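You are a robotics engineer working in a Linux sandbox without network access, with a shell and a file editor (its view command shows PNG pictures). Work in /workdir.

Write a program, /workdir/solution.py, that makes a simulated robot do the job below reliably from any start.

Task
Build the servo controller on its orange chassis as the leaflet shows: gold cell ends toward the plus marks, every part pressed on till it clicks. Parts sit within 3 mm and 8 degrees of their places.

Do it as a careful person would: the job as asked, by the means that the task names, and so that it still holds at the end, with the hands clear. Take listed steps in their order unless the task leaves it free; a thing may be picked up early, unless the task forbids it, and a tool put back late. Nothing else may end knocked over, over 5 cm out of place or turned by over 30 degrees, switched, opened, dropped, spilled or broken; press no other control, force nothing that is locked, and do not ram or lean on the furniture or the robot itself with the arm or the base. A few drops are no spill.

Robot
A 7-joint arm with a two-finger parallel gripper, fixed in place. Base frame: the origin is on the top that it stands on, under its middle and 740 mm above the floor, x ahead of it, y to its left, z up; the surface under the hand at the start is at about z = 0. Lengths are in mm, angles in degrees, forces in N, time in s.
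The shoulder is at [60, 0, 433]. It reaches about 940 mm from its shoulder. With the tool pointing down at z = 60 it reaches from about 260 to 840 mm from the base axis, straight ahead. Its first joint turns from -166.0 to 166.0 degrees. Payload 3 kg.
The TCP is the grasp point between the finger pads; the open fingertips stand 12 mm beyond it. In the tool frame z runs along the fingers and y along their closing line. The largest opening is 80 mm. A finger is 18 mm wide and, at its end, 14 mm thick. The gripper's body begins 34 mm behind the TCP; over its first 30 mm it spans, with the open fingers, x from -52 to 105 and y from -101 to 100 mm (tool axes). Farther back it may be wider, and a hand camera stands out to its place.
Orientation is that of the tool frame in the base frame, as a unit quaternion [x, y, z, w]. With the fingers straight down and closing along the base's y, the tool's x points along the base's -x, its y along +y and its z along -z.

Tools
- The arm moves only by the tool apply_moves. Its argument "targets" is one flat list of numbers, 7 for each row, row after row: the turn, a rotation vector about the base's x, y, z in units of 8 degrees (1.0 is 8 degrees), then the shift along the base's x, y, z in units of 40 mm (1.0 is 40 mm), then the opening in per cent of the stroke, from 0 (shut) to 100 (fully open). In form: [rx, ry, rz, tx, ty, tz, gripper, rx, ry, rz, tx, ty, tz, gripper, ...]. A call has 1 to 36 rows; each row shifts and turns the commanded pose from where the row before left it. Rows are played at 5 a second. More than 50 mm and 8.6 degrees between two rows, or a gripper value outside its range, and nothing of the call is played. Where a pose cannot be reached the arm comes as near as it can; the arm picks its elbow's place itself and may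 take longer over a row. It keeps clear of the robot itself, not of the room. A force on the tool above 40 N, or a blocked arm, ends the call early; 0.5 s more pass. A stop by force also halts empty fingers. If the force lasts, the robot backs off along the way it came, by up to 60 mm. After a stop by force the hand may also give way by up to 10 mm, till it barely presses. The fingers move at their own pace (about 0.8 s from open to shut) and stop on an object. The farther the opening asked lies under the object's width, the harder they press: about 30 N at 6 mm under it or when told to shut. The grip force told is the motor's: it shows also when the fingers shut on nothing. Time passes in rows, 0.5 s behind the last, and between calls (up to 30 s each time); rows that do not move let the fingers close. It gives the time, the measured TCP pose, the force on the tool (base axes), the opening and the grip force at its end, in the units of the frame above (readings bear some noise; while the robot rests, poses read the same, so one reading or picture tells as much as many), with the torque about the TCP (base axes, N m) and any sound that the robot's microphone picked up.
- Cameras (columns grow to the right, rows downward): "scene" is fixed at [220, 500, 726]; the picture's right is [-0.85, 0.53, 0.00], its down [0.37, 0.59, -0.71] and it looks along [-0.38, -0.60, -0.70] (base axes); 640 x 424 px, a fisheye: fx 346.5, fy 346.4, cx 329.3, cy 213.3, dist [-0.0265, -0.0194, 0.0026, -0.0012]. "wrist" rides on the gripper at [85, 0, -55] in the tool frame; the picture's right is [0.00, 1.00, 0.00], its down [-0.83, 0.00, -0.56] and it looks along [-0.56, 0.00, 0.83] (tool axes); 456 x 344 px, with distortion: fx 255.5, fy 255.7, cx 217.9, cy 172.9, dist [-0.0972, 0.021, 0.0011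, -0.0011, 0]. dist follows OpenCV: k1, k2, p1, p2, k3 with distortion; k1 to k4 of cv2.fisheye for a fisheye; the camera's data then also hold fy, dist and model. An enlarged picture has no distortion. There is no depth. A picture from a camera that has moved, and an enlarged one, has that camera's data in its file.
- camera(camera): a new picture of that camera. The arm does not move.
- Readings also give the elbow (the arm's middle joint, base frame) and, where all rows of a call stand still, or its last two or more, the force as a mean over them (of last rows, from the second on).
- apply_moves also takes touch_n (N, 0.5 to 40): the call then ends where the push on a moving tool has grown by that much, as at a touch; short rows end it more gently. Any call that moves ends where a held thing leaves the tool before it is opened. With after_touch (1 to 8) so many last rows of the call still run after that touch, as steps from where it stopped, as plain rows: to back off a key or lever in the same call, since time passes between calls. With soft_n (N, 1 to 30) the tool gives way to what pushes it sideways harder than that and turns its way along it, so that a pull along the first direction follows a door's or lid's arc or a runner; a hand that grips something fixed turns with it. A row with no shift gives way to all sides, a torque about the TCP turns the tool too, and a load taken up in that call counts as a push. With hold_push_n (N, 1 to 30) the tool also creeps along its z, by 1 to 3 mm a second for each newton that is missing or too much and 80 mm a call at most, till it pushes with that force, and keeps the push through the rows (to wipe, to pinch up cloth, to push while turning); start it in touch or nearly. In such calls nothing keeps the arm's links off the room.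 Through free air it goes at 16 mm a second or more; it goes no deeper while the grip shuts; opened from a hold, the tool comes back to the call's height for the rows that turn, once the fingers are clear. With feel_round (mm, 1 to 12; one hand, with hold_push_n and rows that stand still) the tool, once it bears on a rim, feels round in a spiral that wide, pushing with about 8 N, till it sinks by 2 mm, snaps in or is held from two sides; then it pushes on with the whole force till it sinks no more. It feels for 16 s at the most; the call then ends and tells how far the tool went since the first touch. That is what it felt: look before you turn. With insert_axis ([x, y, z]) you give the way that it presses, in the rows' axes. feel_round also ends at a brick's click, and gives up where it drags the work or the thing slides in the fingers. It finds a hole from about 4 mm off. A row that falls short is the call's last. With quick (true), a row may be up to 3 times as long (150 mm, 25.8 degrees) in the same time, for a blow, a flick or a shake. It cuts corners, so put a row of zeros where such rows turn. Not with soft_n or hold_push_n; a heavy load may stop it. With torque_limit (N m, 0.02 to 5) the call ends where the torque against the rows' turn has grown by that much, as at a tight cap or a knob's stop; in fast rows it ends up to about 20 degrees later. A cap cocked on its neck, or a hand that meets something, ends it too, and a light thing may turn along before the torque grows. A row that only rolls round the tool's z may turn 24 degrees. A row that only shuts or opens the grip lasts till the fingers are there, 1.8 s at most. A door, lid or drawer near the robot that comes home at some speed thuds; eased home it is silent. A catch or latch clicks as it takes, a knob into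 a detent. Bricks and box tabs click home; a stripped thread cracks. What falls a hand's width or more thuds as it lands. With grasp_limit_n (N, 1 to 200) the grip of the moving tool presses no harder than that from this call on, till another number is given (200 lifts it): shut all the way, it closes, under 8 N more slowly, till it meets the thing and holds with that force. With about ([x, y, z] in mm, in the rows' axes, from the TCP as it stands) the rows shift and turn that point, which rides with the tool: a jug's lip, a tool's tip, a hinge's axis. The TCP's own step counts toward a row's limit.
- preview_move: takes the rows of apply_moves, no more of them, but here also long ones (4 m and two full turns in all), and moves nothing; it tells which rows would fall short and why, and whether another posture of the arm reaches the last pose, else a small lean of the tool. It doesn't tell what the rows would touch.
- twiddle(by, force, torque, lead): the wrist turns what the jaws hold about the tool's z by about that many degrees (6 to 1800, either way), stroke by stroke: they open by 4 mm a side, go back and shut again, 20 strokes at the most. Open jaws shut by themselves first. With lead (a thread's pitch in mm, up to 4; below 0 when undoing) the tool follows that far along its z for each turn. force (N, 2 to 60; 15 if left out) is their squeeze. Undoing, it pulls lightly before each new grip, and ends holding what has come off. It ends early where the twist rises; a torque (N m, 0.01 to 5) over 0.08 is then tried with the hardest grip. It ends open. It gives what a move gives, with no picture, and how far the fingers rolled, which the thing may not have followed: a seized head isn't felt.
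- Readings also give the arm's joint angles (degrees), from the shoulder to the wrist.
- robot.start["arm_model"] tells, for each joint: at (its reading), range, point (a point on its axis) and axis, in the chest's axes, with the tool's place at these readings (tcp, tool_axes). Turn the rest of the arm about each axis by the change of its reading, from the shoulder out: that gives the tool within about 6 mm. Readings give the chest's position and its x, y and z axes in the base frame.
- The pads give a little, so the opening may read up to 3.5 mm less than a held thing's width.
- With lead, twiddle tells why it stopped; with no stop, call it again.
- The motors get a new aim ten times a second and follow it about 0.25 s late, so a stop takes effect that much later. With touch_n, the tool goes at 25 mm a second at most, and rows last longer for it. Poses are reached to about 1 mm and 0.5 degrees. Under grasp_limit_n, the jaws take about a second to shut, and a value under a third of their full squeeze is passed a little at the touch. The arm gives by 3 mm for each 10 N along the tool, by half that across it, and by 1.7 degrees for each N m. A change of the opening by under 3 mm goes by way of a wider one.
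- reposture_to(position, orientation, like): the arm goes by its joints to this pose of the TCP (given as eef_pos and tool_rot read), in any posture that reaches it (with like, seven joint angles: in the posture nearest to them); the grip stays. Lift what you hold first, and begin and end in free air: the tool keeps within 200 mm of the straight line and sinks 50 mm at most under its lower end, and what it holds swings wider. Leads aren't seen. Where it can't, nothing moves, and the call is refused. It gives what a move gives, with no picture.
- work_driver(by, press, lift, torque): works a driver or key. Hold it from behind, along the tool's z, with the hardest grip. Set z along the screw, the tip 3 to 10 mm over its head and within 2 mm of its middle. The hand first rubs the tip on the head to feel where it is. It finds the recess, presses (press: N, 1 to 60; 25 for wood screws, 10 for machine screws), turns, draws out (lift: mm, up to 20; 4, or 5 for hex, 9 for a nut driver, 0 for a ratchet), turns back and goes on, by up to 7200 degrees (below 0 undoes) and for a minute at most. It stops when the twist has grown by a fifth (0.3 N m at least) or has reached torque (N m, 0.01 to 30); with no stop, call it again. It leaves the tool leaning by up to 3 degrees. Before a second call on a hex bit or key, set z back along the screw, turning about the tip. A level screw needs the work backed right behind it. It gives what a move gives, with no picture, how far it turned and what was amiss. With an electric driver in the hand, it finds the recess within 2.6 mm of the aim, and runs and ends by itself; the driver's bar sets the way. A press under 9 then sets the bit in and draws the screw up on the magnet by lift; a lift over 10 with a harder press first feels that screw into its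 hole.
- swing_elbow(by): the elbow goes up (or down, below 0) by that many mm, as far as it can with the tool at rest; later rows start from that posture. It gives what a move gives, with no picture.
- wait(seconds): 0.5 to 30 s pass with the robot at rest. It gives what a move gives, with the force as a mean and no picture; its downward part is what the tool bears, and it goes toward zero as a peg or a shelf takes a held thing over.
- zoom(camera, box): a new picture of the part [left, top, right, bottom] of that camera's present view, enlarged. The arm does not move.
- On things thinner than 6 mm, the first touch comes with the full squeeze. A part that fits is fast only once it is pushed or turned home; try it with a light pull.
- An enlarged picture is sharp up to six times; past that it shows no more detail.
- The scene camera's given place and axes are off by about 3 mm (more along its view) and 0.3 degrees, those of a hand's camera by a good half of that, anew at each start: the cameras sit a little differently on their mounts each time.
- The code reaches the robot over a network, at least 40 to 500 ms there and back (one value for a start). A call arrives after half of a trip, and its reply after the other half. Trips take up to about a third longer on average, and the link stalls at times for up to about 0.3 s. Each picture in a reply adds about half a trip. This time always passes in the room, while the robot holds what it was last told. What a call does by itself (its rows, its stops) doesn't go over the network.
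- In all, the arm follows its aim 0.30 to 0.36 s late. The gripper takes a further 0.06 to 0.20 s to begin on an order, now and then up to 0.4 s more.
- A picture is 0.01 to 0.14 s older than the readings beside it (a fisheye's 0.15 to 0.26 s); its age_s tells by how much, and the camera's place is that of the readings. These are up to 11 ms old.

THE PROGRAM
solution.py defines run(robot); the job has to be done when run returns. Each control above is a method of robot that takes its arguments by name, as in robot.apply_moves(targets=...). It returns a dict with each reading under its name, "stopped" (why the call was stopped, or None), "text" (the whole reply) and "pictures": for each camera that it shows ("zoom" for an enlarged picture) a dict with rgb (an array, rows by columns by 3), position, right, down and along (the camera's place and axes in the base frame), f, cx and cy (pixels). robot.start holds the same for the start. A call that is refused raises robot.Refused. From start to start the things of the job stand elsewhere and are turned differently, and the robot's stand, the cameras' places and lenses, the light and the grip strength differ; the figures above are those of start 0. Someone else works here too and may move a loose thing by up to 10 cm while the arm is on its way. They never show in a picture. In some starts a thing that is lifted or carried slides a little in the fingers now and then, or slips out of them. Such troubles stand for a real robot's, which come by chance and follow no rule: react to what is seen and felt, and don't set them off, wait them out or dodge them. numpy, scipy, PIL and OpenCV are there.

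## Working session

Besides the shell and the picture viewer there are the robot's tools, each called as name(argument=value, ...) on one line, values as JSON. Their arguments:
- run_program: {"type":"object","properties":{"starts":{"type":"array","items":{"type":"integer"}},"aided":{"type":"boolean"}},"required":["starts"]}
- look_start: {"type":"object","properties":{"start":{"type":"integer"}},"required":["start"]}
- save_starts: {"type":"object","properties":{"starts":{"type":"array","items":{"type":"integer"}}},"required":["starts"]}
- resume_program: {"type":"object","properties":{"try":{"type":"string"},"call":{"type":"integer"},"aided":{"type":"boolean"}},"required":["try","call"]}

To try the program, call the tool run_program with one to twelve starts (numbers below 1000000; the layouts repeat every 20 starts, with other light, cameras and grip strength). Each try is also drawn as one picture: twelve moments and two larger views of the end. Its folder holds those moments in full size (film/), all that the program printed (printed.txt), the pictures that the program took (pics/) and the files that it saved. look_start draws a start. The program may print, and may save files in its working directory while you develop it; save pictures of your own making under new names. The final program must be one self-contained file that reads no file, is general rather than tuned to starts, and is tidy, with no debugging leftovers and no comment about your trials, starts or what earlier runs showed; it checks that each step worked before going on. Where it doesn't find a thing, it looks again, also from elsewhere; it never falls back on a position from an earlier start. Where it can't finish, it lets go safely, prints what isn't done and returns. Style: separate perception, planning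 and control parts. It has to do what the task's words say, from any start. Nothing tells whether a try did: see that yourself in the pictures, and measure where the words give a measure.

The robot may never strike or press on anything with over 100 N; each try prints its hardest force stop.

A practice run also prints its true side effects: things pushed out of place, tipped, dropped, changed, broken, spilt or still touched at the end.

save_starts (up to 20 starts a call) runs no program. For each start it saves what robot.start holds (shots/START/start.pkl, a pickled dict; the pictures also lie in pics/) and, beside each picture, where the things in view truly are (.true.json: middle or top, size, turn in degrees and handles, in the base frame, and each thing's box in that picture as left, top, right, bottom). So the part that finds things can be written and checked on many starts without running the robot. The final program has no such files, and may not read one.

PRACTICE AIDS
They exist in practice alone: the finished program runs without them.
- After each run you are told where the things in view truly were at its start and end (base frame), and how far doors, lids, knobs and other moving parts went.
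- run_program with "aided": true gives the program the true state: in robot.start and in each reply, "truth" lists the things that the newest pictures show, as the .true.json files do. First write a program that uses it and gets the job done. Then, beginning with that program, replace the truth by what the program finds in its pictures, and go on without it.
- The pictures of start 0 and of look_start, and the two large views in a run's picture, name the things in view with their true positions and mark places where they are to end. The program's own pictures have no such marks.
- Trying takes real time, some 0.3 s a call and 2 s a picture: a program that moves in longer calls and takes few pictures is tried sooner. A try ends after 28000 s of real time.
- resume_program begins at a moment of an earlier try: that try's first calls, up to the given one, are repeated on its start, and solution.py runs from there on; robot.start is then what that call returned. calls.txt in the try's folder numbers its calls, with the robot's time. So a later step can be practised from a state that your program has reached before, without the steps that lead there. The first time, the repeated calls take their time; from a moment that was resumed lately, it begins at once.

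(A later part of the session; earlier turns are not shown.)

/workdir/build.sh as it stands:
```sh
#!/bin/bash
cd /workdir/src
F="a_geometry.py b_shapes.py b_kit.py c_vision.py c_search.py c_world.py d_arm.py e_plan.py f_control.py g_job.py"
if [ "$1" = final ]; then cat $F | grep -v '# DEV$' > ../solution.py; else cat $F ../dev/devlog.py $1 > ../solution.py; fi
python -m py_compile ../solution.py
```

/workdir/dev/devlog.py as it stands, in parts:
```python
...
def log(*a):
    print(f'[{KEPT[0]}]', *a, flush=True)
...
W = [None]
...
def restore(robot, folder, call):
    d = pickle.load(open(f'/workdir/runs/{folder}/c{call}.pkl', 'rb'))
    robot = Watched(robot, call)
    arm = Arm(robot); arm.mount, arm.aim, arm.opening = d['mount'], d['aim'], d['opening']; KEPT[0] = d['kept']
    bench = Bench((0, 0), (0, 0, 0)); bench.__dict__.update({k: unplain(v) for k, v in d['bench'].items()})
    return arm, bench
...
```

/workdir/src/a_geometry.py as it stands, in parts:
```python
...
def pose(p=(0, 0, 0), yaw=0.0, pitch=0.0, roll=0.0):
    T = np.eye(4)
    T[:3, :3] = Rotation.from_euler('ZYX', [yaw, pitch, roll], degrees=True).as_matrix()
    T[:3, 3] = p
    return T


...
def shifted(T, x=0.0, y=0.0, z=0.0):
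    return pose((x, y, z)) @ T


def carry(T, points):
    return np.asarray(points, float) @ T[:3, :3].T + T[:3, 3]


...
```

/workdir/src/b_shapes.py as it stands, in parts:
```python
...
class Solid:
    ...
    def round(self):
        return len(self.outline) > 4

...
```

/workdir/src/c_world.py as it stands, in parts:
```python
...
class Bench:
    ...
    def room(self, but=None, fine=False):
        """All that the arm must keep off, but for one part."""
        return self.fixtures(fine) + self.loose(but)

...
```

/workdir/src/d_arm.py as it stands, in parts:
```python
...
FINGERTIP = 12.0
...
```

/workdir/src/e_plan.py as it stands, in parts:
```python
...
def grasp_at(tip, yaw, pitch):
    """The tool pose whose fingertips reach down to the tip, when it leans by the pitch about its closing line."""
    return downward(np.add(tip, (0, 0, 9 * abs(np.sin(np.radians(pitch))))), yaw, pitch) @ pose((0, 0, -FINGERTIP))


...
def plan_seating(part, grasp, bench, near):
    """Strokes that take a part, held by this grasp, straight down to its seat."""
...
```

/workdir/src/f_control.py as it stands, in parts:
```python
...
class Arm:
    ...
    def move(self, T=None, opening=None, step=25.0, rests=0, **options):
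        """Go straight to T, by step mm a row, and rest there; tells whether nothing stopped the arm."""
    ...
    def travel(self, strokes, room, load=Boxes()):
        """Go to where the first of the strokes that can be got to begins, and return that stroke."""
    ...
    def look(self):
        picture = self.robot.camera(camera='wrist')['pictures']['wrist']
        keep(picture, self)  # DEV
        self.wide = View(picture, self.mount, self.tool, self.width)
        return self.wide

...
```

resume_program(try="018_start0", call=328, aided=true)

```text
start 0: the program ran to its end; ended at 505 s after 91 calls; force stops 0; side effects: ctl relay is still touched; picture: runs/023_start0/film.png
truly, at the start (base frame, mm): main board middle [319.0, 287.0, 26.0], turned -163.0 degrees; display module middle [423.0, 185.0, 9.0], turned 52.0 degrees; driver module middle [398.0, 69.0, 11.0], turned -120.0 degrees; relay middle [172.0, 147.0, 11.0], turned -2.0 degrees; fuse middle [424.0, 128.0, 10.0], turned 91.0 degrees; terminal block middle [243.0, 151.0, 10.0], turned 152.0 degrees; lithium cell middle [397.0, 7.0, 9.0], turned -137.0 degrees; lithium cell middle [374.0, -137.0, 9.0], turned 117.0 degrees; controller hood middle [369.0, -402.0, 29.0], turned 153.0 degrees; servo controller leaflet middle [586.0, -50.0, 133.0], turned -90.0 degrees; cell rest middle [195.0, -230.0, 7.0], turned -90.0 degrees
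truly, at the end (base frame, mm): main board middle [294.0, -50.0, 59.0], turned -90.0 degrees; display module middle [294.0, 10.0, 52.0], turned 90.0 degrees; driver module middle [294.0, -21.0, 53.0], turned -90.0 degrees; relay middle [294.0, -47.0, 54.0], turned 90.0 degrees; fuse middle [294.0, -69.0, 53.0], turned 90.0 degrees; terminal block middle [294.0, -91.0, 53.0], turned 89.0 degrees; lithium cell middle [397.0, 7.0, 9.0], turned -137.0 degrees; lithium cell middle [374.0, -137.0, 9.0], turned 117.0 degrees; controller hood middle [369.0, -402.0, 29.0], turned 153.0 degrees; cell rest middle [195.0, -230.0, 7.0], turned -90.0 degrees; servo controller leaflet middle [586.0, -50.0, 133.0], turned -90.0 degrees; thumb nut middle [200.0, 365.0, 7.0], turned -90.0 degrees; joint servo middle [282.0, 380.0, 16.0], turned 96.0 degrees
', 39.0, 0), ('driv', 39.0, 0), ('rela', 39.0, 0), ('fuse', 39.0, 0), ('term', 39.0, 0)]
[166] pull [2.3 0.2 5.7] [-0.1 -0.3  0.2] True
[166] pull [2.3 0.1 6.3] [ 0.  0. -1.] True
[166] pull [2.  0.1 7.5] [-0.   0.1 -1.2] True
[166] pull [1.4 0.8 8.6] [ 0.1 -0.1 -1. ] True
[166] pull [ 1.5 -0.5 10.2] [-0.  -0.1 -1.2] True
[166] pull [ 1.6 -0.4 10.7] [ 0.1  0.  -1.2] True
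[166] pull [ 1.7 -0.3 11.3] [ 0.1  0.  -1.3] True
[166] pull [ 1.6 -0.5 13.1] [ 0.3 -0.  -1. ] True
[166] pull [ 1.8 -0.5 13.6] [ 0.1 -0.1 -0.9] True
[166] pull [ 1.6 -0.5 14.8] [ 0.2  0.  -1.1] True
[167]    TRUE [('main', 38.0, 0), ('disp', 48.0, 0), ('driv', 48.0, 0), ('rela', 48.0, 0), ('fuse', 48.0, 0), ('term', 48.0, 0)]
[167]     call 405 None stopped in row 6: the force on the tool changed by as much as was asked; the commanded pose now lies [ 0.  -0.7  0.1]
[167] touch [-1.1  1.9  5.3] [ 0.  -0.7  0.1]
[167]     call 406 None stopped in row 2: it sank and bears again, or is held from two sides; the commanded pose is now the  [1.2 0.  5.7]
[167] t: 487.8 | eef_pos: [293.7, -47.1, 52.0] | tool_rot: [0.708, -0.706, -0.001, -0.001] | wrist_force: [0.6, 0.1, 0.7] | mean force: [1.18, 0.04, 5.7] | ft_torque: [-0.07, -0.02, 0.02] | gripper_width: 18.7 | grasp_force: 30.1 | joint angles: [-39.9, 34.6, 10.6, 151.9, -135.0, 8.3, 14.0] | elbow: [258.7, -144.3, 650.9] | joints allow a turn about the tool's z of: [160.0, -260.0] | the tool went since the first touch: [0.3, -2.6, -5.8] | chest position: [-0.2, -0.0, 432.9] | chest axes: [[1.0, 0.0, 0.0], [0.0, 1.0, 0.0], [0.0, 0.0, 1.0]] | stopped in row 2: it sank and bears again, or is held from two sides; the commanded pose is now the measured one
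[167] after [-1.  -0.7 -0.4] [-0.2  0.   0.1] True
[168]    TRUE [('main', 23.0, 0), ('disp', 33.0, 0), ('driv', 33.0, 0), ('rela', 33.0, 0), ('fuse', 33.0, 0), ('term', 33.0, 0)]
[168] pull [-0.8 -0.5  0.8] [-0.3  0.1  1. ] True
[168] pull [-1.  -0.6  1.4] [ 0.1 -0.2 -0.7] True
[168] pull [-0.8 -0.6  2.4] [-0.1 -0.  -1. ] True
[168] pull [-1.  -0.6  3.2] [-0.1  0.1 -1.2] True
[168] pull [-0.8 -0.5  4.4] [ 0.2  0.  -1.1] True
[168] pull [-0.9 -0.7  4.9] [-0.   0.1 -1. ] True
[168] pull [-0.8 -0.6  6.5] [-0.2 -0.1 -0.9] True
[168] pull [-0.8 -0.6  7.2] [-0.1 -0.  -1.1] True
[168] pull [-0.5 -0.6  8.4] [ 0.1 -0.1 -1.1] True
[168] pull [-0.4 -0.7  9.4] [-0.2 -0.1 -1.2] True
[169]    TRUE [('main', 33.0, 0), ('disp', 43.0, 0), ('driv', 43.0, 0), ('rela', 43.0, 0), ('fuse', 43.0, 0), ('term', 43.0, 0)]
```

```bash
cd /workdir; cut -c1-220 runs/023_start0/printed.txt | head -90; grep -n -i -E "pop|snap" runs/01[5-9]_start0/printed.txt runs/020_start0/printed.txt runs/021_start*/printed.txt | grep " call " | cut -c1-200 | sed 's/stopped in.*now lie//'
```

```text
[158]     short [  91.  -172.3   -9.3] [ 0.2 -0.2  0. ]
[159]    TRUE [('main', 23.0, 0), ('disp', 33.0, 0), ('driv', 33.0, 0), ('rela', 33.0, 0), ('fuse', 33.0, 0), ('term', 33.0, 0)]
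[159]     call 335 pop None [-1.5 -0.3  0.3]
[159] gripped [-0.2 -0.5 -0.3] [-2.   0.1  0.6] True
[159] pull [-0.1  0.   0.2] [-2.1 -1.   0.1] True
[159] pull [-0.3  0.   0.9] [-0.9 -0.3  0. ] True
[159] pull [-0.4 -0.1  1.5] [-0.6  0.3 -0.1] True
[159] pull [-0.2  0.2  2.2] [-0.4 -0.3 -0.9] True
[159] pull [-0.2  0.2  2.2] [-0.3  0.1 -1.1] True
[159] pull [-0.6 -0.1  2.9] [-0.4 -0.2 -1.1] True
[159] pull [-0.7 -0.3  4.1] [-0.2 -0.1 -1.3] True
[159] pull [-0.6 -0.3  4.8] [-0.2 -0.1 -1.1] True
[159] pull [-0.3 -0.4  5.4] [-0.1  0.1 -1.2] True
[159] pull [0.1 0.4 5.9] [ 0.2  0.1 -1.1] True
[159] pull [0.1 0.5 6.5] [-0.1 -0.1 -1.1] True
[159] pull [0.1 0.5 6.5] [-0.2 -0.  -1. ] True
[159] pull [0.2 0.5 7.2] [ 0.  -0.1 -1.1] True
[159] pull [0.  0.5 8.5] [-0.   0.  -1.1] True
[160]    TRUE [('main', 32.0, 0), ('disp', 41.0, 0), ('driv', 41.0, 0), ('rela', 42.0, 0), ('fuse', 42.0, 0), ('term', 41.0, 0)]
[160] push [0.  0.5 8.1] [-0.2 -0.1 -0.9] True
[161]    TRUE [('main', 31.0, 0), ('disp', 41.0, 0), ('driv', 41.0, 0), ('rela', 41.0, 0), ('fuse', 41.0, 0), ('term', 41.0, 0)]
[161] side [0.9 0.1 7.8] [-0.1  0.1 -1. ] True
[161] side [0.9 0.1 7.8] [-0.1 -0.1 -1. ] True
[161] side [0.9 0.1 7.8] [-0.   0.2 -1. ] True
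[161] side [ 1.7 -0.5  7.2] [-0.  -0.2 -0.9] True
[161] side [ 1.7 -0.5  7.2] [-0.2  0.  -1.4] True
[161] side [2.9 0.  7.4] [-0.2 -0.2 -1. ] True
[161] side [2.9 0.  7.4] [-0.2 -0.1 -0.8] True
[161] side [4.2 0.3 7.8] [ 0.1 -0.1 -1.1] True
[162]    TRUE [('main', 31.0, 0), ('disp', 41.0, 0), ('driv', 41.0, 0), ('rela', 41.0, 0), ('fuse', 41.0, 0), ('term', 41.0, 0)]
[163]    TRUE [('main', 31.0, 0), ('disp', 40.0, 0), ('driv', 40.0, 0), ('rela', 41.0, 0), ('fuse', 41.0, 0), ('term', 41.0, 0)]
[163] side [0.4 0.2 7.3] [-0.2 -0.1 -1.3] True
[163] side [-0.3  0.6  8.1] [ 0.2  0.2 -1. ] True
[163] side [0.1 1.7 7.7] [ 0.1 -0.  -1.1] True
[163] side [0.1 1.7 7.7] [-0.1 -0.2 -1.2] True
[163] side [0.1 1.7 7.7] [ 0.1 -0.1 -1. ] True
[163] side [-0.3  3.   7.4] [-0.2 -0.  -1.1] True
[163] side [-0.3  3.   7.4] [-0.1  0.  -0.8] True
[163] side [-0.3  3.   7.4] [ 0.1  0.  -1. ] True
[164]    TRUE [('main', 31.0, 0), ('disp', 40.0, 0), ('driv', 40.0, 0), ('rela', 40.0, 0), ('fuse', 40.0, 0), ('term', 40.0, 0)]
[165]    TRUE [('main', 31.0, 0), ('disp', 41.0, 0), ('driv', 41.0, 0), ('rela', 41.0, 0), ('fuse', 41.0, 0), ('term', 41.0, 0)]
[165] pull [-0.3  0.5  8.9] [ 0.3 -0.  -1. ] True
[165] pull [-0.5  0.6  9.6] [-0.2 -0.  -1.2] True
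[165] pull [-0.5  0.7 10.1] [ 0.2  0.1 -1. ] True
[165] pull [-0.2  0.5 11.4] [ 0.2  0.2 -1.4] True
[165] pull [-0.2  0.5 12.5] [ 0.3 -0.1 -1.1] True
[165] pull [-0.2  0.4 13.2] [-0.1 -0.1 -1.2] True
[165] pull [-0.1  0.4 13.8] [-0.  0. -1.] True
[165] pull [ 0.1  0.7 15.5] [-0.1  0.1 -1. ] True
[165] pull [ 0.1  0.4 16.4] [-0.2 -0.  -1.1] True
[165] pull [ 0.1  0.3 17.6] [ 0.2 -0.2 -1.3] True
[165]     call 388 None stopped in row 7: the force on the tool changed by as much as was asked; the commanded pose now lies [-0.5  0.1 -0.3]
[165] touch [2.3 0.  5.6] [-0.5  0.1 -0.3]
[165] t: 461.5 | eef_pos: [297.0, -46.2, 58.0] | tool_rot: [-0.706, 0.708, -0.001, 0.0] | wrist_force: [0.5, 0.0, -0.7] | mean force: [-0.14, -0.26, 0.42] | ft_torque: [-0.01, 0.03, -0.03] | gripper_width: 18.7 | grasp_f
[165] after [2.3 0.1 5.6] [-0.2 -0.4  0.5] True
[166]    TRUE [('main', 29.0, 0), ('disp', 39.0, 0), ('driv', 39.0, 0), ('rela', 39.0, 0), ('fuse', 39.0, 0), ('term', 39.0, 0)]
[166] pull [2.3 0.2 5.7] [-0.1 -0.3  0.2] True
[166] pull [2.3 0.1 6.3] [ 0.  0. -1.] True
[166] pull [2.  0.1 7.5] [-0.   0.1 -1.2] True
[166] pull [1.4 0.8 8.6] [ 0.1 -0.1 -1. ] True
[166] pull [ 1.5 -0.5 10.2] [-0.  -0.1 -1.2] True
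[166] pull [ 1.6 -0.4 10.7] [ 0.1  0.  -1.2] True
[166] pull [ 1.7 -0.3 11.3] [ 0.1  0.  -1.3] True
[166] pull [ 1.6 -0.5 13.1] [ 0.3 -0.  -1. ] True
[166] pull [ 1.8 -0.5 13.6] [ 0.1 -0.1 -0.9] True
[166] pull [ 1.6 -0.5 14.8] [ 0.2  0.  -1.1] True
[167]    TRUE [('main', 38.0, 0), ('disp', 48.0, 0), ('driv', 48.0, 0), ('rela', 48.0, 0), ('fuse', 48.0, 0), ('term', 48.0, 0)]
[167]     call 405 None stopped in row 6: the force on the tool changed by as much as was asked; the commanded pose now lies [ 0.  -0.7  0.1]
[167] touch [-1.1  1.9  5.3] [ 0.  -0.7  0.1]
[167]     call 406 None stopped in row 2: it sank and bears again, or is held from two sides; the commanded pose is now the  [1.2 0.  5.7]
[167] t: 487.8 | eef_pos: [293.7, -47.1, 52.0] | tool_rot: [0.708, -0.706, -0.001, -0.001] | wrist_force: [0.6, 0.1, 0.7] | mean force: [1.18, 0.04, 5.7] | ft_torque: [-0.07, -0.02, 0.02] | gripper_width: 18.7 | grasp_fo
[167] after [-1.  -0.7 -0.4] [-0.2  0.   0.1] True
[168]    TRUE [('main', 23.0, 0), ('disp', 33.0, 0), ('driv', 33.0, 0), ('rela', 33.0, 0), ('fuse', 33.0, 0), ('term', 33.0, 0)]
[168] pull [-0.8 -0.5  0.8] [-0.3  0.1  1. ] True
[168] pull [-1.  -0.6  1.4] [ 0.1 -0.2 -0.7] True
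[168] pull [-0.8 -0.6  2.4] [-0.1 -0.  -1. ] True
[168] pull [-1.  -0.6  3.2] [-0.1  0.1 -1.2] True
[168] pull [-0.8 -0.5  4.4] [ 0.2  0.  -1.1] True
[168] pull [-0.9 -0.7  4.9] [-0.   0.1 -1. ] True
[168] pull [-0.8 -0.6  6.5] [-0.2 -0.1 -0.9] True
[168] pull [-0.8 -0.6  7.2] [-0.1 -0.  -1.1] True
[168] pull [-0.5 -0.6  8.4] [ 0.1 -0.1 -1.1] True
[168] pull [-0.4 -0.7  9.4] [-0.2 -0.1 -1.2] True
[169]    TRUE [('main', 33.0, 0), ('disp', 43.0, 0), ('driv', 43.0, 0), ('rela', 43.0, 0), ('fuse', 43.0, 0), ('term', 43.0, 0)]
runs/016_start0/printed.txt:9:[84]     call 141 snap None [ 0.4 -0.2  0.1]
runs/016_start0/printed.txt:21:[96]     call 169 snap None [-1.1 -0.1  3.7]
runs/016_start0/printed.txt:47:[124]     call 242 snap None [-2.4  1.8  1.7]
runs/017_start0/printed.txt:16:[144]     call 292 snap None [ 1.5 -1.9  1.8]
runs/018_start0/printed.txt:10:[156]     call 323 snap None [-0.5 -0.9  1.3]
runs/019_start0/printed.txt:12:[170]     call 358 snap  [-0.4  0.   0. ]
runs/020_start0/printed.txt:25:[192]     call 419 snap None [-0.7 -1.   5.7]
runs/020_start0/printed.txt:51:[214]     call 484 snap None [ 0.9 -1.8  5.6]
runs/020_start0/printed.txt:63:[226]     call 513 snap None [-4.9 -0.5  4. ]
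runs/020_start0/printed.txt:74:[238]     call 540 snap None [ 1.4 -1.9  1.3]
runs/021_start1/printed.txt:24:[72]     call 114 snap None [ 3.5 -0.5  3.8]
runs/021_start1/printed.txt:41:[92]     call 169 snap None [-0.3  1.6  1.8]
runs/021_start1/printed.txt:70:[104]     call 226 snap None [-0.9 -0.1  4. ]
runs/021_start1/printed.txt:95:[124]     call 294 snap None [0.9 0.3 3.8]
runs/021_start1/printed.txt:112:[144]     call 348 snap None [0.5 2.6 3.8]
runs/021_start1/printed.txt:135:[156]     call 395 snap None [0.3 0.6 2.6]
runs/021_start2/printed.txt:28:[63]     call 111 snap None [ 1.4 -1.1  3.7]
runs/021_start2/printed.txt:78:[95]     call 224 snap s [ 1.6 -1.6 -2.1]
runs/021_start2/printed.txt:105:[107]     call 276 snap None [ 0.9 -0.9  3.9]
runs/021_start2/printed.txt:173:[141]     call 425 snap s [-0.3  0.3 -1. ]
runs/021_start2/printed.txt:185:[153]     call 457 snap None [-0.6  0.9  4. ]
runs/021_start2/printed.txt:203:[173]     call 508 snap None [ 1.4 -2.4  3.5]
runs/021_start2/printed.txt:216:[187]     call 542 snap None [ 0.9 -0.2  1.2]
runs/021_start2/printed.txt:239:[209]     call 605 snap None [0.6 1.2 5.5]
runs/021_start2/printed.txt:256:[223]     call 644 snap None [-0.   0.4  5.7]
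runs/021_start2/printed.txt:267:[235]     call 677 snap  [-3.8  3.1  0.5]
runs/021_start2/printed.txt:282:[247]     call 714 snap, pop None [-4.3 -1.7  4.2]
runs/021_start2/printed.txt:288:[247]     call 720 pop, pop, pop None [-0.1  0.1 -0.5]
runs/021_start2/printed.txt:300:[259]     call 758 snap None [-1.1 -1.2  2.5]
runs/021_start4/printed.txt:54:[85]     call 173 snap  [ 1.9 -3.6 -7.6]
runs/021_start4/printed.txt:74:[97]     call 218 snap None [-1.1  1.4  1.6]
runs/021_start4/printed.txt:84:[109]     call 245 snap  [-2.7 -3.1 -2.7]
runs/021_start4/printed.txt:101:[121]     call 284 snap None [-0.9  4.7  3.6]
runs/021_start4/printed.txt:121:[141]     call 340 snap None [ 0.6  3.9 -0.2]
runs/021_start4/printed.txt:158:[161]     call 423 snap None [ 3.  -0.5  0.5]
runs/021_start4/printed.txt:176:[183]     call 481 snap  [ 1.  -0.4  0.3]
runs/021_start4/printed.txt:208:[215]     call 577 snap None [0.6 2.9 5.6]
runs/021_start4/printed.txt:264:[250]     call 700 snap None [-0.3 -0.8  5.4]
runs/021_start4/printed.txt:275:[262]     call 728 snap None [ 0.5 -2.   3.7]
runs/021_start4/printed.txt:297:[278]     call 776 snap None [ 2.6 -0.8  1.2]
```

```bash
cd /workdir; ls start0 start0/pics; cat shots/0/pics/*.true.json 2>/dev/null | head -c 3000; ls shots/0 shots/0/pics
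```

```text
start0:
pics

start0/pics:
000_scene.json
000_scene.png
000_wrist.json
000_wrist.png
{"time_s": 0.0, "things": [{"name": "main board", "centre": [319.0, 287.0, 26.0], "size": [160.0, 56.0, 52.0], "yaw": -163.0, "tilt": 0, "foot_top_z": [0.0, 52.0], "box": [190, 379, 276, 457]}, {"name": "display module", "centre": [423.0, 185.0, 9.0], "size": [26.0, 30.0, 18.0], "yaw": 52.0, "tilt": 0, "foot_top_z": [0.0, 18.0], "box": [165, 387, 185, 404]}, {"name": "driver module", "centre": [398.0, 69.0, 11.0], "size": [20.0, 32.0, 21.0], "yaw": -120.0, "tilt": 0, "foot_top_z": [0.0, 21.0], "box": [161, 344, 176, 356]}, {"name": "relay", "centre": [172.0, 147.0, 11.0], "size": [15.0, 19.0, 22.0], "yaw": -2.0, "tilt": 0, "foot_top_z": [0.0, 22.0], "box": [259, 331, 270, 344]}, {"name": "fuse", "centre": [424.0, 128.0, 10.0], "size": [9.0, 20.0, 20.0], "yaw": 91.0, "tilt": 0, "foot_top_z": [0.0, 20.0], "box": [160, 369, 172, 379]}, {"name": "terminal block", "centre": [243.0, 151.0, 10.0], "size": [13.0, 22.0, 20.0], "yaw": 152.0, "tilt": 0, "foot_top_z": [0.0, 20.0], "box": [233, 347, 242, 358]}, {"name": "lithium cell", "centre": [397.0, 7.0, 9.0], "size": [65.0, 18.0, 18.0], "yaw": -137.0, "tilt": 0, "foot_top_z": [0.0, 18.0], "box": [150, 315, 173, 344]}, {"name": "lithium cell", "centre": [374.0, -137.0, 9.0], "size": [65.0, 18.0, 18.0], "yaw": 117.0, "tilt": 0, "foot_top_z": [0.0, 18.0], "box": [147, 275, 165, 292]}, {"name": "controller hood", "centre": [369.0, -402.0, 29.0], "size": [204.0, 124.0, 58.0], "yaw": 153.0, "tilt": 0, "foot_top_z": [0.0, 58.0], "box": [108, 200, 175, 243]}, {"name": "servo controller leaflet", "centre": [586.0, -50.0, 133.0], "size": [420.0, 193.0, 265.0], "yaw": -90.0, "tilt": 0, "foot_top_z": [0.0, 265.0], "box": [9, 225, 161, 442]}, {"name":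 "cell rest", "centre": [195.0, -230.0, 7.0], "size": [56.0, 84.0, 14.0], "yaw": -90.0, "tilt": 0, "foot_top_z": [0.0, 14.0], "box": [190, 226, 221, 252]}]}{"time_s": 0.0, "things": [{"name": "main board", "centre": [319.0, 287.0, 26.0], "size": [160.0, 56.0, 52.0], "yaw": -163.0, "tilt": 0, "foot_top_z": [0.0, 52.0]}, {"name": "display module", "centre": [423.0, 185.0, 9.0], "size": [26.0, 30.0, 18.0], "yaw": 52.0, "tilt": 0, "foot_top_z": [0.0, 18.0], "box": [449, 30, 461, 53]}, {"name": "driver module", "centre": [398.0, 69.0, 11.0], "size": [20.0, 32.0, 21.0], "yaw": -120.0, "tilt": 0, "foot_top_z": [0.0, 21.0], "box": [378, -5, 411, 30]}, {"name": "relay", "centre": [172.0, 147.0, 11.0], "size": [15.0, 19.0, 22.0], "yaw": -2.0, "tilt": 0, "foot_top_z": [0.0, 22.0]}, {"name": "fuse", "centre": [424.0, 128.0, 10.0], "size": [9.0, 20.0, 20.0], "yaw": 91.0, "tilt": 0, "foot_top_z": [0.0, 20.0], "box": [419, 28, 440, 46]}, {"name": "terminal block", "centre": [243.0, 151.0, 10.0], "size": [13.0, 22.0, 20.0], "yaw": 152.0, "tilt": 0, "foot_top_z": [0.0, 20.0]}, {"name": "lithium cell", "centre": [397.0, 7.0, 9.0], "size": [65.0, 18.0, 18.0], "yaw": -137.0, "tilt": 0, "foot_top_z": [0.0, 18.0], "box": [331, -18, 369, 35]}, {"name": "lithium cell", "centre": [374.0, -137.0,shots/0:
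pics
start.pkl

shots/0/pics:
000_scene.json
000_scene.png
000_scene.true.json
000_wrist.json
000_wrist.png
000_wrist.true.json
```

```bash
cd /workdir; cat > dev/exp1.py <<'EOF'

def run(robot):
    arm, bench = restore(robot, '018_start0', 328)
    arm.aim = arm.tool
    sounds = []
    old = arm.note
    def note(r):
        sounds.extend(re.findall('snap|click|pop', str(r.get('heard')))); arm.torque = np.array(r['ft_torque']); return old(r)
    arm.note = note
    def zs():
        arm.look(); log('   TRUE', [(t['name'][:4], t['foot_top_z'][0], t['tilt']) for t in W[0].truth if t['foot_top_z'][0] > 15])
    def step(tag, x=0, y=0, z=0, yaw=0):
        n = len(sounds)
        T = shifted(arm.aim, x, y, z); T[:3, :3] = pose(yaw=yaw)[:3, :3] @ T[:3, :3]
        arm.move(T, rests=3); arm.aim = T
        log(tag, (arm.tool - G)[:3, 3], arm.force, (arm.torque * 100).round(), sounds[n:])
        return len(sounds) > n
    part = bench.parts[3]; part.fitted = False; part.place = None
    G0 = grasp_at(part.tip, 0, 0)
    st = arm.travel(plan_seating(part, G0, bench, arm.posture), bench.room())
    G = st.target @ G0
    def grip():
        arm.move(shifted(G, z=30), opening=30); arm.move(G, step=4, touch_n=4)
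        arm.move(opening=0, rests=10, grasp_limit_n=5); step('gripped')
        arm.move(rests=4, grasp_limit_n=30); step('gripped hard')
    def release():
        arm.move(opening=30, rests=3); arm.move(shifted(arm.aim, z=30), step=6)
    def poke(name, x, y, top):
        P = G.copy(); P[:3, 3] = carry(bench.chassis, (x, y, top + FINGERTIP))
        arm.move(shifted(P, z=90 - P[2, 3] + 0)); arm.move(opening=0, rests=3); arm.move(shifted(P, z=4), step=3, touch_n=3)
        for i in range(14):
            if step('poke ' + name, z=-0.7) or arm.force[2] > 16: break
        arm.move(shifted(arm.aim, z=90 - arm.aim[2, 3]), step=8)
    def mend():
        poke('relay', -3, 24, 54); poke('board', 55, 2, 32); zs()
        arm.move(shifted(G, z=30), opening=30)
    grip()
    for i in range(16):
        if step('pull', z=0.6): break
    step('pull', z=2); zs(); step('back', z=G[2, 3] - arm.aim[2, 3]); release(); mend()
    for ax in (dict(x=0.5), dict(y=0.5), dict(yaw=0.3)):
        grip()
        for i in range(12):
            if step(f'side {ax}', **ax): break
        arm.move(G, rests=2); step('pull', z=2); zs(); step('back', z=-2); release(); mend()
EOF
./build.sh ../dev/exp1.py; sed -n 325,332p runs/018_start0/calls.txt | cut -c1-200; wc -l runs/018_start0/calls.txt
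```

```text
325 351.6 s apply_moves
326 351.7 s camera
327 351.9 s zoom
328 367.9 s reposture_to
329 370.0 s reposture_to
330 371.5 s apply_moves
331 371.6 s camera
332 371.7 s zoom
506 runs/018_start0/calls.txt
```

resume_program(try="018_start0", call=328, aided=true)

```text
start 0: the program ran to its end; ended at 672 s after 197 calls; force stops 0; side effects: none; picture: runs/024_start0/film.png
truly, at the start (base frame, mm): main board middle [319.0, 287.0, 26.0], turned -163.0 degrees; display module middle [423.0, 185.0, 9.0], turned 52.0 degrees; driver module middle [398.0, 69.0, 11.0], turned -120.0 degrees; relay middle [172.0, 147.0, 11.0], turned -2.0 degrees; fuse middle [424.0, 128.0, 10.0], turned 91.0 degrees; terminal block middle [243.0, 151.0, 10.0], turned 152.0 degrees; lithium cell middle [397.0, 7.0, 9.0], turned -137.0 degrees; lithium cell middle [374.0, -137.0, 9.0], turned 117.0 degrees; controller hood middle [369.0, -402.0, 29.0], turned 153.0 degrees; servo controller leaflet middle [586.0, -50.0, 133.0], turned -90.0 degrees; cell rest middle [195.0, -230.0, 7.0], turned -90.0 degrees
truly, at the end (base frame, mm): main board middle [294.0, -49.0, 49.0], turned -90.0 degrees; display module middle [294.0, 11.0, 42.0], turned 90.0 degrees; driver module middle [294.0, -20.0, 43.0], turned -90.0 degrees; relay middle [294.0, -46.0, 44.0], turned 90.0 degrees; fuse middle [294.0, -68.0, 43.0], turned 90.0 degrees; terminal block middle [294.0, -90.0, 43.0], turned 89.0 degrees; lithium cell middle [397.0, 7.0, 9.0], turned -137.0 degrees; lithium cell middle [374.0, -137.0, 9.0], turned 117.0 degrees; controller hood middle [369.0, -402.0, 29.0], turned 153.0 degrees; cell rest middle [195.0, -230.0, 7.0], turned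 -90.0 degrees; servo controller leaflet middle [586.0, -50.0, 133.0], turned -90.0 degrees; thumb nut middle [200.0, 365.0, 7.0], turned -90.0 degrees; joint servo middle [282.0, 380.0, 16.0], turned 96.0 degrees
.0, 0), ('fuse', 33.0, 0), ('term', 33.0, 0)]
[164] gripped [-0.3  0.3 -0.1] [-2.7 -0.5  0.3] [0. 2. 0.] []
[164] gripped hard [-0.3  0.3 -0.1] [-0.6  0.  -0.3] [0. 1. 1.] []
[164] side {'yaw': 0.3} [-0.3  0.3 -0.1] [-0.6  0.  -0.1] [ 0. -1.  2.] []
[164] side {'yaw': 0.3} [-0.5  0.4 -0.2] [-1.  -0.3  0.2] [  1.  -1. -11.] []
[164] side {'yaw': 0.3} [-0.5  0.4 -0.2] [-1.2 -0.3  0.1] [  1.  -1. -12.] []
[164]     call 489 pop None [-0.8  0.2  0.2]
[164] side {'yaw': 0.3} [-0.1  0.1 -0.2] [-0.8  0.2  0.2] [ 0.  0. -2.] ['pop']
[164] pull [0.  0.3 1.8] [-0.2  0.1 -0.1] [ 0. -1.  2.] []
[165]    TRUE [('main', 23.0, 0), ('disp', 33.0, 0), ('driv', 33.0, 0), ('rela', 35.0, 0), ('fuse', 33.0, 0), ('term', 33.0, 0)]
[165]     call 493 snap None [-1.3 -0.4  0.5]
[165] back [-0.3  0.1 -0.3] [-1.3 -0.4  0.5] [-3. -6. -1.] ['snap']
[165] poke relay [-0.4  0.2 15.9] [ 0.   0.  -0.2] [ 0. -3.  0.] []
[165] poke relay [-0.4  0.2 15.9] [-0.2 -0.1  0.1] [-3. -1. -2.] []
[165] poke relay [-0.2  0.3 14.8] [-0.1 -0.1 -0.3] [-1.  2.  2.] []
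[165] poke relay [ 0.1  0.1 14.6] [-1.6  0.8  2.8] [-3.  1. -3.] []
[165] poke relay [ 0.1  0.2 14.6] [-0.  -0.2  3.4] [-1. -3. -1.] []
[165] poke relay [ 0.1  0.2 14.6] [-0.2 -0.6  6.7] [-2. -2.  1.] []
[165] poke relay [ 0.1  0.2 14.5] [-0.5 -0.3  9.8] [-4. -1.  0.] []
[165] poke relay [ 0.1  0.2 14.5] [-0.5 -0.2  9.7] [ 2. -1. -1.] []
[165] poke relay [ 0.1  0.2 14.5] [-0.8 -0.5 13.1] [-2.  0.  0.] []
[165] poke relay [ 0.1  0.3 14.5] [-0.7 -0.9 15.9] [-8.  1.  2.] []
[165] poke relay [ 0.1  0.3 14.5] [-1.3 -0.9 16.2] [-3.  0. -3.] []
[165]     call 513 None stopped in row 11: the force on the tool changed by as much as was asked; the commanded pose now lie [ 0.  -0.8  0.6]
[165] poke board [-22.4 -58.   12.6] [ 0.2 -0.1  0.5] [-2. -1.  1.] []
[165] poke board [-22.4 -58.   12.6] [-0.2 -0.1  3. ] [2. 0. 2.] []
[165] poke board [-22.4 -58.   12.5] [-0.8 -0.2  6. ] [ 2. -7.  1.] []
[165] poke board [-22.4 -58.   12.5] [-1.  -0.5  6.1] [ 5. -4.  2.] []
[165] poke board [-22.4 -58.   12.4] [-1.3 -0.2  9.2] [ 6. -7.  1.] []
[165] poke board [-22.5 -58.   12.4] [-1.4 -0.9 12.5] [  7. -18.   3.] []
[165] poke board [-22.5 -57.9  12.4] [-1.8 -0.9 12.3] [ 10. -12.  -1.] []
[165] poke board [-22.5 -57.9  12.3] [-2.  -0.6 15.2] [ 11. -15.   0.] []
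[165] poke board [-22.5 -57.9  12.2] [-2.1 -1.4 18.2] [ 13. -21.  -1.] []
[166]    TRUE [('main', 23.0, 0), ('disp', 33.0, 0), ('driv', 33.0, 0), ('rela', 33.0, 0), ('fuse', 33.0, 0), ('term', 33.0, 0)]
```

```bash
cd /workdir; grep -v "     call" runs/024_start0/printed.txt | awk '!/poke/ || /snap|pop/' | cut -c1-170; grep -n -B3 "poke.*snap" runs/024_start0/printed.txt | cut -c1-150
```

```text
[158] gripped [-0.5  0.3 -0.7] [-1.7  0.   0. ] [-2.  0.  6.] []
[158] gripped hard [-0.5  0.3 -0.7] [ 0.  -0.   0.1] [ 0. -1.  1.] []
[158] pull [-0.4  0.3 -0.7] [-2.2  1.4  0.2] [ 1. -2.  5.] []
[158] pull [-0.4  0.3 -0.7] [-2.3  1.3  0.1] [0. 1. 2.] []
[158] pull [-0.2  0.   1.2] [-1.9  1.   0. ] [ 2.  3. -1.] ['pop']
[158] pull [-0.2 -0.2  3. ] [-0.8  0.8 -0.4] [2. 2. 2.] []
[159]    TRUE [('main', 23.0, 0), ('disp', 33.0, 0), ('driv', 33.0, 0), ('rela', 37.0, 0), ('fuse', 33.0, 0), ('term', 33.0, 0)]
[159] back [-0.7  0.1 -0.8] [-1.7  0.5  0.7] [ 1. -1.  3.] ['snap']
[159] poke board [-22.3 -58.6  12.2] [-1.8 -1.  15.1] [ 14. -17.   2.] ['pop']
[160]    TRUE [('main', 23.0, 0), ('disp', 33.0, 0), ('driv', 33.0, 0), ('rela', 33.0, 0), ('fuse', 33.0, 0), ('term', 33.0, 0)]
[160] gripped [-0.2 -0.2  0.1] [-0.   0.2 -0.1] [ 4. -4.  3.] []
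[160] gripped hard [-0.2 -0.2  0.1] [ 0.1 -0.2  0.2] [ 1. -4.  0.] []
[160] side {'x': 0.5} [-0.2 -0.2  0.1] [ 0.  -0.2 -0. ] [-4. -4.  2.] []
[160] side {'x': 0.5} [-0.1  0.   0.1] [-3.8 -1.7  0.9] [-3.  5.  5.] []
[160] side {'x': 0.5} [-0.1  0.   0.1] [-3.8 -1.4  0.8] [ 0.  8. -3.] []
[160] side {'x': 0.5} [0.  0.1 0.2] [-6.4 -1.5  1. ] [0. 7. 0.] []
[160] side {'x': 0.5} [0.  0.1 0.2] [-6.4 -1.   1. ] [-3.  8. -2.] []
[160] side {'x': 0.5} [0.1 0.2 0.2] [-10.8  -3.1   4.4] [-4. 16. -1.] []
[160] side {'x': 0.5} [0.1 0.2 0.2] [-11.   -3.1   4.9] [-1. 15. -3.] []
[160] side {'x': 0.5} [0.1 0.2 0.2] [-12.7  -2.5   4.9] [-6. 18. -1.] []
[160] side {'x': 0.5} [0.1 0.2 0.2] [-13.1  -2.3   4.9] [-4. 17.  3.] []
[160] side {'x': 0.5} [0.2 0.2 0.2] [-13.1  -2.3   5.1] [-3. 16.  2.] []
[160] side {'x': 0.5} [0.3 0.2 0.3] [-16.8  -3.4   5.6] [-1. 25.  1.] []
[160] side {'x': 0.5} [0.3 0.2 0.3] [-16.9  -3.3   5.8] [-6. 22.  2.] []
[160] pull [-0.4  0.3  1.4] [-0.3 -0.4  0.3] [ 3. -2. -2.] []
[161]    TRUE [('main', 24.0, 0), ('disp', 34.0, 0), ('driv', 34.0, 0), ('rela', 34.0, 0), ('fuse', 34.0, 0), ('term', 34.0, 0)]
[161] back [-0.4  0.3  1.1] [-0.3 -0.3  2.6] [ 0.  2. -1.] []
[162]    TRUE [('main', 23.0, 0), ('disp', 33.0, 0), ('driv', 33.0, 0), ('rela', 33.0, 0), ('fuse', 33.0, 0), ('term', 33.0, 0)]
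[162] gripped [-0.5  0.2  0.1] [ 0.1 -0.1  0. ] [ 2. -1.  2.] []
[162] gripped hard [-0.5  0.2  0.1] [ 0.2 -0.2  0. ] [-3.  2. -5.] []
[162] side {'y': 0.5} [-0.5  0.2  0.1] [ 0.   0.2 -0.1] [-1. -5. -1.] []
[162] side {'y': 0.5} [-0.4  0.2  0.1] [-1.4 -2.7  0.6] [0. 4. 4.] []
[162] side {'y': 0.5} [-0.4  0.2  0.1] [-1.6 -2.7  0.4] [0. 4. 4.] []
[162] side {'y': 0.5} [-0.4  0.2  0.1] [ 0.  -4.   0.3] [0. 3. 3.] []
[162] side {'y': 0.5} [-0.4  0.3  0.2] [-2.5 -6.5  0.5] [-2.  2.  7.] []
[162] side {'y': 0.5} [-0.4  0.3  0.2] [-2.  -6.8  0.8] [-1.  2.  9.] []
[162] side {'y': 0.5} [-0.4  0.3  0.3] [-2.5 -9.7  1.6] [0. 5. 9.] []
[162] side {'y': 0.5} [-0.4  0.3  0.3] [ -2.2 -10.4   1.5] [0. 6. 4.] []
[162] side {'y': 0.5} [-0.4  0.4  0.3] [ -2.1 -10.3   1.8] [-5.  5.  8.] []
[162] side {'y': 0.5} [-0.3  0.4  0.4] [ -4.4 -13.1   1.4] [-4.  7. 10.] []
[162] side {'y': 0.5} [-0.3  0.4  0.4] [ -4.3 -13.4   1.6] [-7.  6.  8.] []
[162] side {'y': 0.5} [-0.3  0.5  0.5] [ -4.7 -16.5   2.3] [-9.  7. 10.] []
[162] pull [-0.2  0.3  1.3] [-0.1 -0.5 -1. ] [-2.  2. -3.] []
[163]    TRUE [('main', 24.0, 0), ('disp', 34.0, 0), ('driv', 34.0, 0), ('rela', 34.0, 0), ('fuse', 34.0, 0), ('term', 34.0, 0)]
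[163] back [-0.4  0.3  0.7] [ 0.1 -0.1  2.5] [-3.  0.  0.] []
[164]    TRUE [('main', 23.0, 0), ('disp', 33.0, 0), ('driv', 33.0, 0), ('rela', 33.0, 0), ('fuse', 33.0, 0), ('term', 33.0, 0)]
[164] gripped [-0.3  0.3 -0.1] [-2.7 -0.5  0.3] [0. 2. 0.] []
[164] gripped hard [-0.3  0.3 -0.1] [-0.6  0.  -0.3] [0. 1. 1.] []
[164] side {'yaw': 0.3} [-0.3  0.3 -0.1] [-0.6  0.  -0.1] [ 0. -1.  2.] []
[164] side {'yaw': 0.3} [-0.5  0.4 -0.2] [-1.  -0.3  0.2] [  1.  -1. -11.] []
[164] side {'yaw': 0.3} [-0.5  0.4 -0.2] [-1.2 -0.3  0.1] [  1.  -1. -12.] []
[164] side {'yaw': 0.3} [-0.1  0.1 -0.2] [-0.8  0.2  0.2] [ 0.  0. -2.] ['pop']
[164] pull [0.  0.3 1.8] [-0.2  0.1 -0.1] [ 0. -1.  2.] []
[165]    TRUE [('main', 23.0, 0), ('disp', 33.0, 0), ('driv', 33.0, 0), ('rela', 35.0, 0), ('fuse', 33.0, 0), ('term', 33.0, 0)]
[165] back [-0.3  0.1 -0.3] [-1.3 -0.4  0.5] [-3. -6. -1.] ['snap']
[166]    TRUE [('main', 23.0, 0), ('disp', 33.0, 0), ('driv', 33.0, 0), ('rela', 33.0, 0), ('fuse', 33.0, 0), ('term', 33.0, 0)]
```

```bash
cd /workdir; for r in 021_start1 021_start2 021_start4; do grep -E "== |touch \(|  shut|  hold|Trouble" runs/$r/printed.txt | sed -E 's/^\[[0-9]+\] +//; s/ +/ /g' | awk '/^touch/{ sub(/touch /,""); split($0,a,"]"); printf "%s]%s; ", a[1], ($NF=="True"?"SNAP":""); t=1; next} /^hold/{h=$0; next} {if(t){print " <"h">"}; t=0; if ($1=="==") print $2; }' ; done | cut -c1-420
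```

```text
main
(0, 0) [ 0.4 -0. 0.9];  <hold 55.2 T[-0.7 -0.9 -0.6] yaw 0.2 tilt 0>
display
(0, 0) [-0.1 0.3 -0.2]SNAP;  <hold 27.2 T[-0.8 -0.7 -0.3] yaw 0.1 tilt 0>
driver
(0, 0) [0.2 0.1 5. ]; (0, 1.3) [1.6 1. 4.9]; (0, -1.3) [-1.3 -0.9 5.8]; (1.4, 0) [-0.4 1.8 6. ]; (-1.4, 0) [ 1.5 -0.4 4.4]; (2.8, 0) [-1.8 2. 5.8]; (-2.8, 0) [ 1.5 -1.1 5.4]; (1.4, 1.3) [0.2 2.5 5.8]; (1.4, -1.3) [-1.9 0.5 5.9]; (-1.4, 1.3) [ 1.7 -0. 0.8];  <hold 21.2 T[ 1.9 -0.2 -0.1] yaw 0.1 tilt 0>
relay
(0, 0) [-0.2 -0.5 5.3]; (0, 1.3) [-0.4 -1.6 5.5]; (0, -1.3) [1.5 0.4 5.7]; (1.4, 0) [ 0.6 -1.5 5.5]; (-1.4, 0) [-0.9 0.5 0.8];  <hold 18.9 T[ 0.7 -0.2 -0.7] yaw 0.2 tilt 1>
fuse
(0, 0) [ 0.3 -0.1 1. ];  <hold 19.5 T[ 0.3 0.1 -0.1] yaw 0.2 tilt 0>
terminal
(0, 0) [0.3 0.3 5.6]; (0, 1.3) [-1.9 -1. 5.5]; (0, -1.3) [0.9 1.4 5.4]; (1.4, 0) [ 0.7 -0.8 5.7]; (-1.4, 0) [-1. 0.4 5.6]; (2.8, 0) [ 2.2 -2.5 5.5]; (-2.8, 0) [-1.6 2.1 0.8];  <hold 21.1 T[ 2.2 -0.8 0.1] yaw -0.9 tilt 0>
buzzer
main
(0, 0) [ 0.2 -0.2 5. ]; (0, 1.3) [1.5 0.4 6.1]; (0, -1.3) [-0.6 0.4 0.9];  <hold 55.7 T[ 0.1 -0.7 -0.8] yaw 0.3 tilt 0>
display
(0, 0) [ 0.1 -0.5 7.1]; (0, 1.3) [ 1.5 -0. 8.2]; (0, -1.3) [-0.6 -0.6 6.7]; (1.4, 0) [0.1 1.2 8.1]; (-1.4, 0) [ 0.1 -1.5 6.9]; (2.8, 0) [0.1 2. 7.9]; (-2.8, 0) [ 0.6 -3.3 8.1]; (1.4, 1.3) [2.3 1.6 8.1]; (1.4, -1.3) [-1. 1.6 8. ]; (-1.4, 1.3) [ 1.7 -1.4 7.9]; (-1.4, -1.3) [-0.9 -1.4 7. ];  <hold 26.8 T[ 1.1 -0.7 2. ] yaw 0.3 tilt 0>
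(0, 0) [ 0.3 -0.3 4.8]; (0, 1.3) [ 1.9 -0.1 5.8]; (0, -1.3) [-0.3 -0.2 -0.2]SNAP;  <hold 26.9 T[ 0.1 -0.4 -0.6] yaw 0.1 tilt 0>
driver
(0, 0) [-0.2 0.4 4.4]; (0, 1.3) [1.8 0.4 5.6]; (0, -1.3) [-0.7 0.3 4. ]; (1.4, 0) [0. 1. 4.9]; (-1.4, 0) [ 0.2 -1.7 5.4]; (2.8, 0) [0.4 2.9 5.4]; (-2.8, 0) [-0.2 -3.3 5.4]; (1.4, 1.3) [1.5 1.8 5.4]; (1.4, -1.3) [-1.1 1.1 0.5];  <hold 21.1 T[-0.8 -0.6 -0.6] yaw 0.4 tilt 0>
relay
(0, 0) [ 0.1 -0.1 5.6]; (0, 1.3) [1.9 0.4 5.6]; (0, -1.3) [-0.8 -0.3 5. ]; (1.4, 0) [0.5 1.6 5.5]; (-1.4, 0) [ 0.5 -1.5 5.5]; (2.8, 0) [-0.1 3.1 5.6]; (-2.8, 0) [ 0.7 -2.9 5.7]; (1.4, 1.3) [2.1 1.1 5.4]; (1.4, -1.3) [-0.7 1.1 5.7]; (-1.4, 1.3) [ 1.7 -1.1 5.7]; (-1.4, -1.3) [-1.3 -1.5 4.1];  <hold 18.4 T[ 1. 0.5 -0.7] yaw 0.3 tilt 0>
(0, 0) [-0.3 -0.6 7.4]; (0, 1.3) [ 1.9 -0.6 8.2]; (0, -1.3) [-1. 0.4 7.9]; (1.4, 0) [0.2 1.8 8. ]; (-1.4, 0) [-0.5 -1.8 7.4]; (2.8, 0) [0. 3. 8.2]; (-2.8, 0) [-0.2 -2.5 7.6]; (1.4, 1.3) [1.8 1.3 8. ]; (1.4, -1.3) [-1.5 1.7 8.4]; (-1.4, 1.3) [ 1.4 -1.4 8.1]; (-1.4, -1.3) [-1.6 -1.2 2.4]SNAP;  <hold 18.5 T[1.4 0.7 2.1] yaw -1.0 tilt 0>
fuse
(0, 0) [ 0.2 -0.4 0.7];  <hold 19.1 T[ 0.1 -1. -0.5] yaw 0.3 tilt 0>
terminal
(0, 0) [ 0.3 -0.2 0.8];  <hold 21.3 T[ 1.1 -0.8 -0.2] yaw 0.3 tilt 0>
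buzzer
(0, 0) [ 1. -0.8 1.1];  <hold 14.9 T[ 0.6 0.7 -0.3] yaw 0.0 tilt 0>
first
(0, 0) [ 0.3 -0.9 0.4];  <hold 63.7 T[-1.6 0.3 0. ] yaw 0.3 tilt 0>
second
(0, 0) [ 0.2 -0.2 0.4];  <hold 64.0 T[-0.6 0.6 -0.2] yaw 0.3 tilt 1>
hood
(0, 0) [-0.9 0.4 0.3]SNAP;  <hold 13.6 T[-0.2 0.1 -0.4] yaw 0.3 tilt 0>
knob
(0, 0) [-0.3 -0.8 3.1]; (0, 1.3) [ 0.3 -0.8 1.2];  <hold 16.5 T[ 1.2 -0.6 -0.2] yaw -0.0 tilt 0>
(0, 0) [ 0.1 -0.2 0.3]SNAP; main
(0, 0) [-0.5 -0.1 6.2]; (0, 1.3) [0.9 0.1 6. ]; (0, -1.3) [-1.4 0.9 6.3]; (1.4, 0) [-0. 2.4 5.8]; (-1.4, 0) [-0.5 -1.5 5.9]; (2.8, 0) [-0. 3.5 5.7]; (-2.8, 0) [ 0.2 -2.8 5.4]; (1.4, 1.3) [1.7 1.4 5.5]; (1.4, -1.3) [-1.5 1.4 6.3]; (-1.4, 1.3) [ 2.4 -1.8 5.9]; (-1.4, -1.3) [-1.4 -0.3 6.1];  <hold 55.2 T[ 2.1 -0.4 -0.9] yaw 0.2 tilt 0>
(0, 0) [ 0.6 -0.5 5.5]SNAP;  <hold 55.0 T[-1.1 0.1 4.4] yaw -0.0 tilt 0>
display
(0, 0) [-0.1 -0.5 4.3]; (0, 1.3) [ 0.9 -0.3 4.8]; (0, -1.3) [-0.6 -0.1 5. ]; (1.4, 0) [0.5 1.9 5.8]; (-1.4, 0) [ 0.5 -1.4 1.2];  <hold 26.9 T[-0.6 -0.2 -1. ] yaw 0.2 tilt 1>
driver
(0, 0) [-0.7 -1.3 -0.1]SNAP;  <hold 21.0 T[ 0.1 1. -0.9] yaw 0.0 tilt 0>
relay
(0, 0) [-0.4 -0.4 4. ]; (0, 1.3) [-0.8 -0. 4.4]; (0, -1.3) [1.9 0.3 5.5]; (1.4, 0) [-0.6 -1.1 0.8];  <hold 19.0 T[ 0.8 -1.3 -0.9] yaw 0.2 tilt 0>
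fuse
(0, 0) [0.3 0.3 4.2]; (0, 1.3) [0. 0. 4.9]; (0, -1.3) [ 0.7 0.6 -0.1]SNAP;  <hold 19.3 T[ 1.9 0.3 -1.9] yaw 0.1 tilt 0>
terminal
(0, 0) [-0.2 0.6 5. ]; (0, 1.3) [-1.7 0.2 5.7]; (0, -1.3) [ 1.5 -0.4 5.6]; (1.4, 0) [-0.3 -0.8 5.5]; (-1.4, 0) [0.2 1.7 4.9]; (2.8, 0) [ 0. -2.7 5.7]; (-2.8, 0) [1.4 2.1 3.9]; (1.4, 1.3) [-0.3 -1. 5.7]; (1.4, -1.3) [ 1.7 -0.2 5.7]; (-1.4, 1.3) [-0.9 1. 5.6]; (-1.4, -1.3) [ 1. 1.6 -0.3]SNAP;  <hold 21.3 T[ 3. 1. -1.1] yaw -0.2 tilt 0>
buzzer
(0, 0) [-0.3 1.5 1. ];  <hold 14.6 T[ 2.2 -1. -0.5] yaw 0.0 tilt 1>
first
(0, 0) [-0.1 0. 6. ]; (0, 1.3) [-0.1 -2. 0.6];  <hold 64.0 T[ 0.1 -0.5 -0.9] yaw 0.0 tilt 0>
second
(0, 0) [ 0.5 -0.1 5.6]; (0, 1.3) [-0.6 -0.7 5. ]; (0, -1.3) [-0.2 0.5 6. ]; (1.4, 0) [ 0.4 -0.1 5.8]; (-1.4, 0) [-2. -0.1 5.6]; (2.8, 0) [ 2.4 -0.7 5.3]; (-2.8, 0) [-4. -0.9 5. ]; (1.4, 1.3) [ 1.6 -0.6 4.9]; (1.4, -1.3) [1.7 1.7 5.8]; (-1.4, 1.3) [-0.4 -1.4 4.4]; (-1.4, -1.3) [-1.4 0.5 6. ];  <hold 64.4 T[ 0. -0.8 -0.8] yaw 0.3 tilt 65>
(0, 0) [ 0.1 -0.4 -0.1];  <hold 64.1 T[ 1.6 1.4 -1.5] yaw 0.0 tilt 55>
hood
(0, 0) [-0.1 -0.5 1. ];  <hold 13.5 T[ 0.5 -0.3 -0.3] yaw -0.0 tilt 0>
knob
(0, 0) [-0.7 -0.4 10.2]; (0, 1.3) [ 1.2 -0.7 8.2]; (0, -1.3) [-0.2 -1.5 9.3]; (1.4, 0) [-1.3 0.9 10.1]; (-1.4, 0) [ 1.8 -1.8 0.1]SNAP; 
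```

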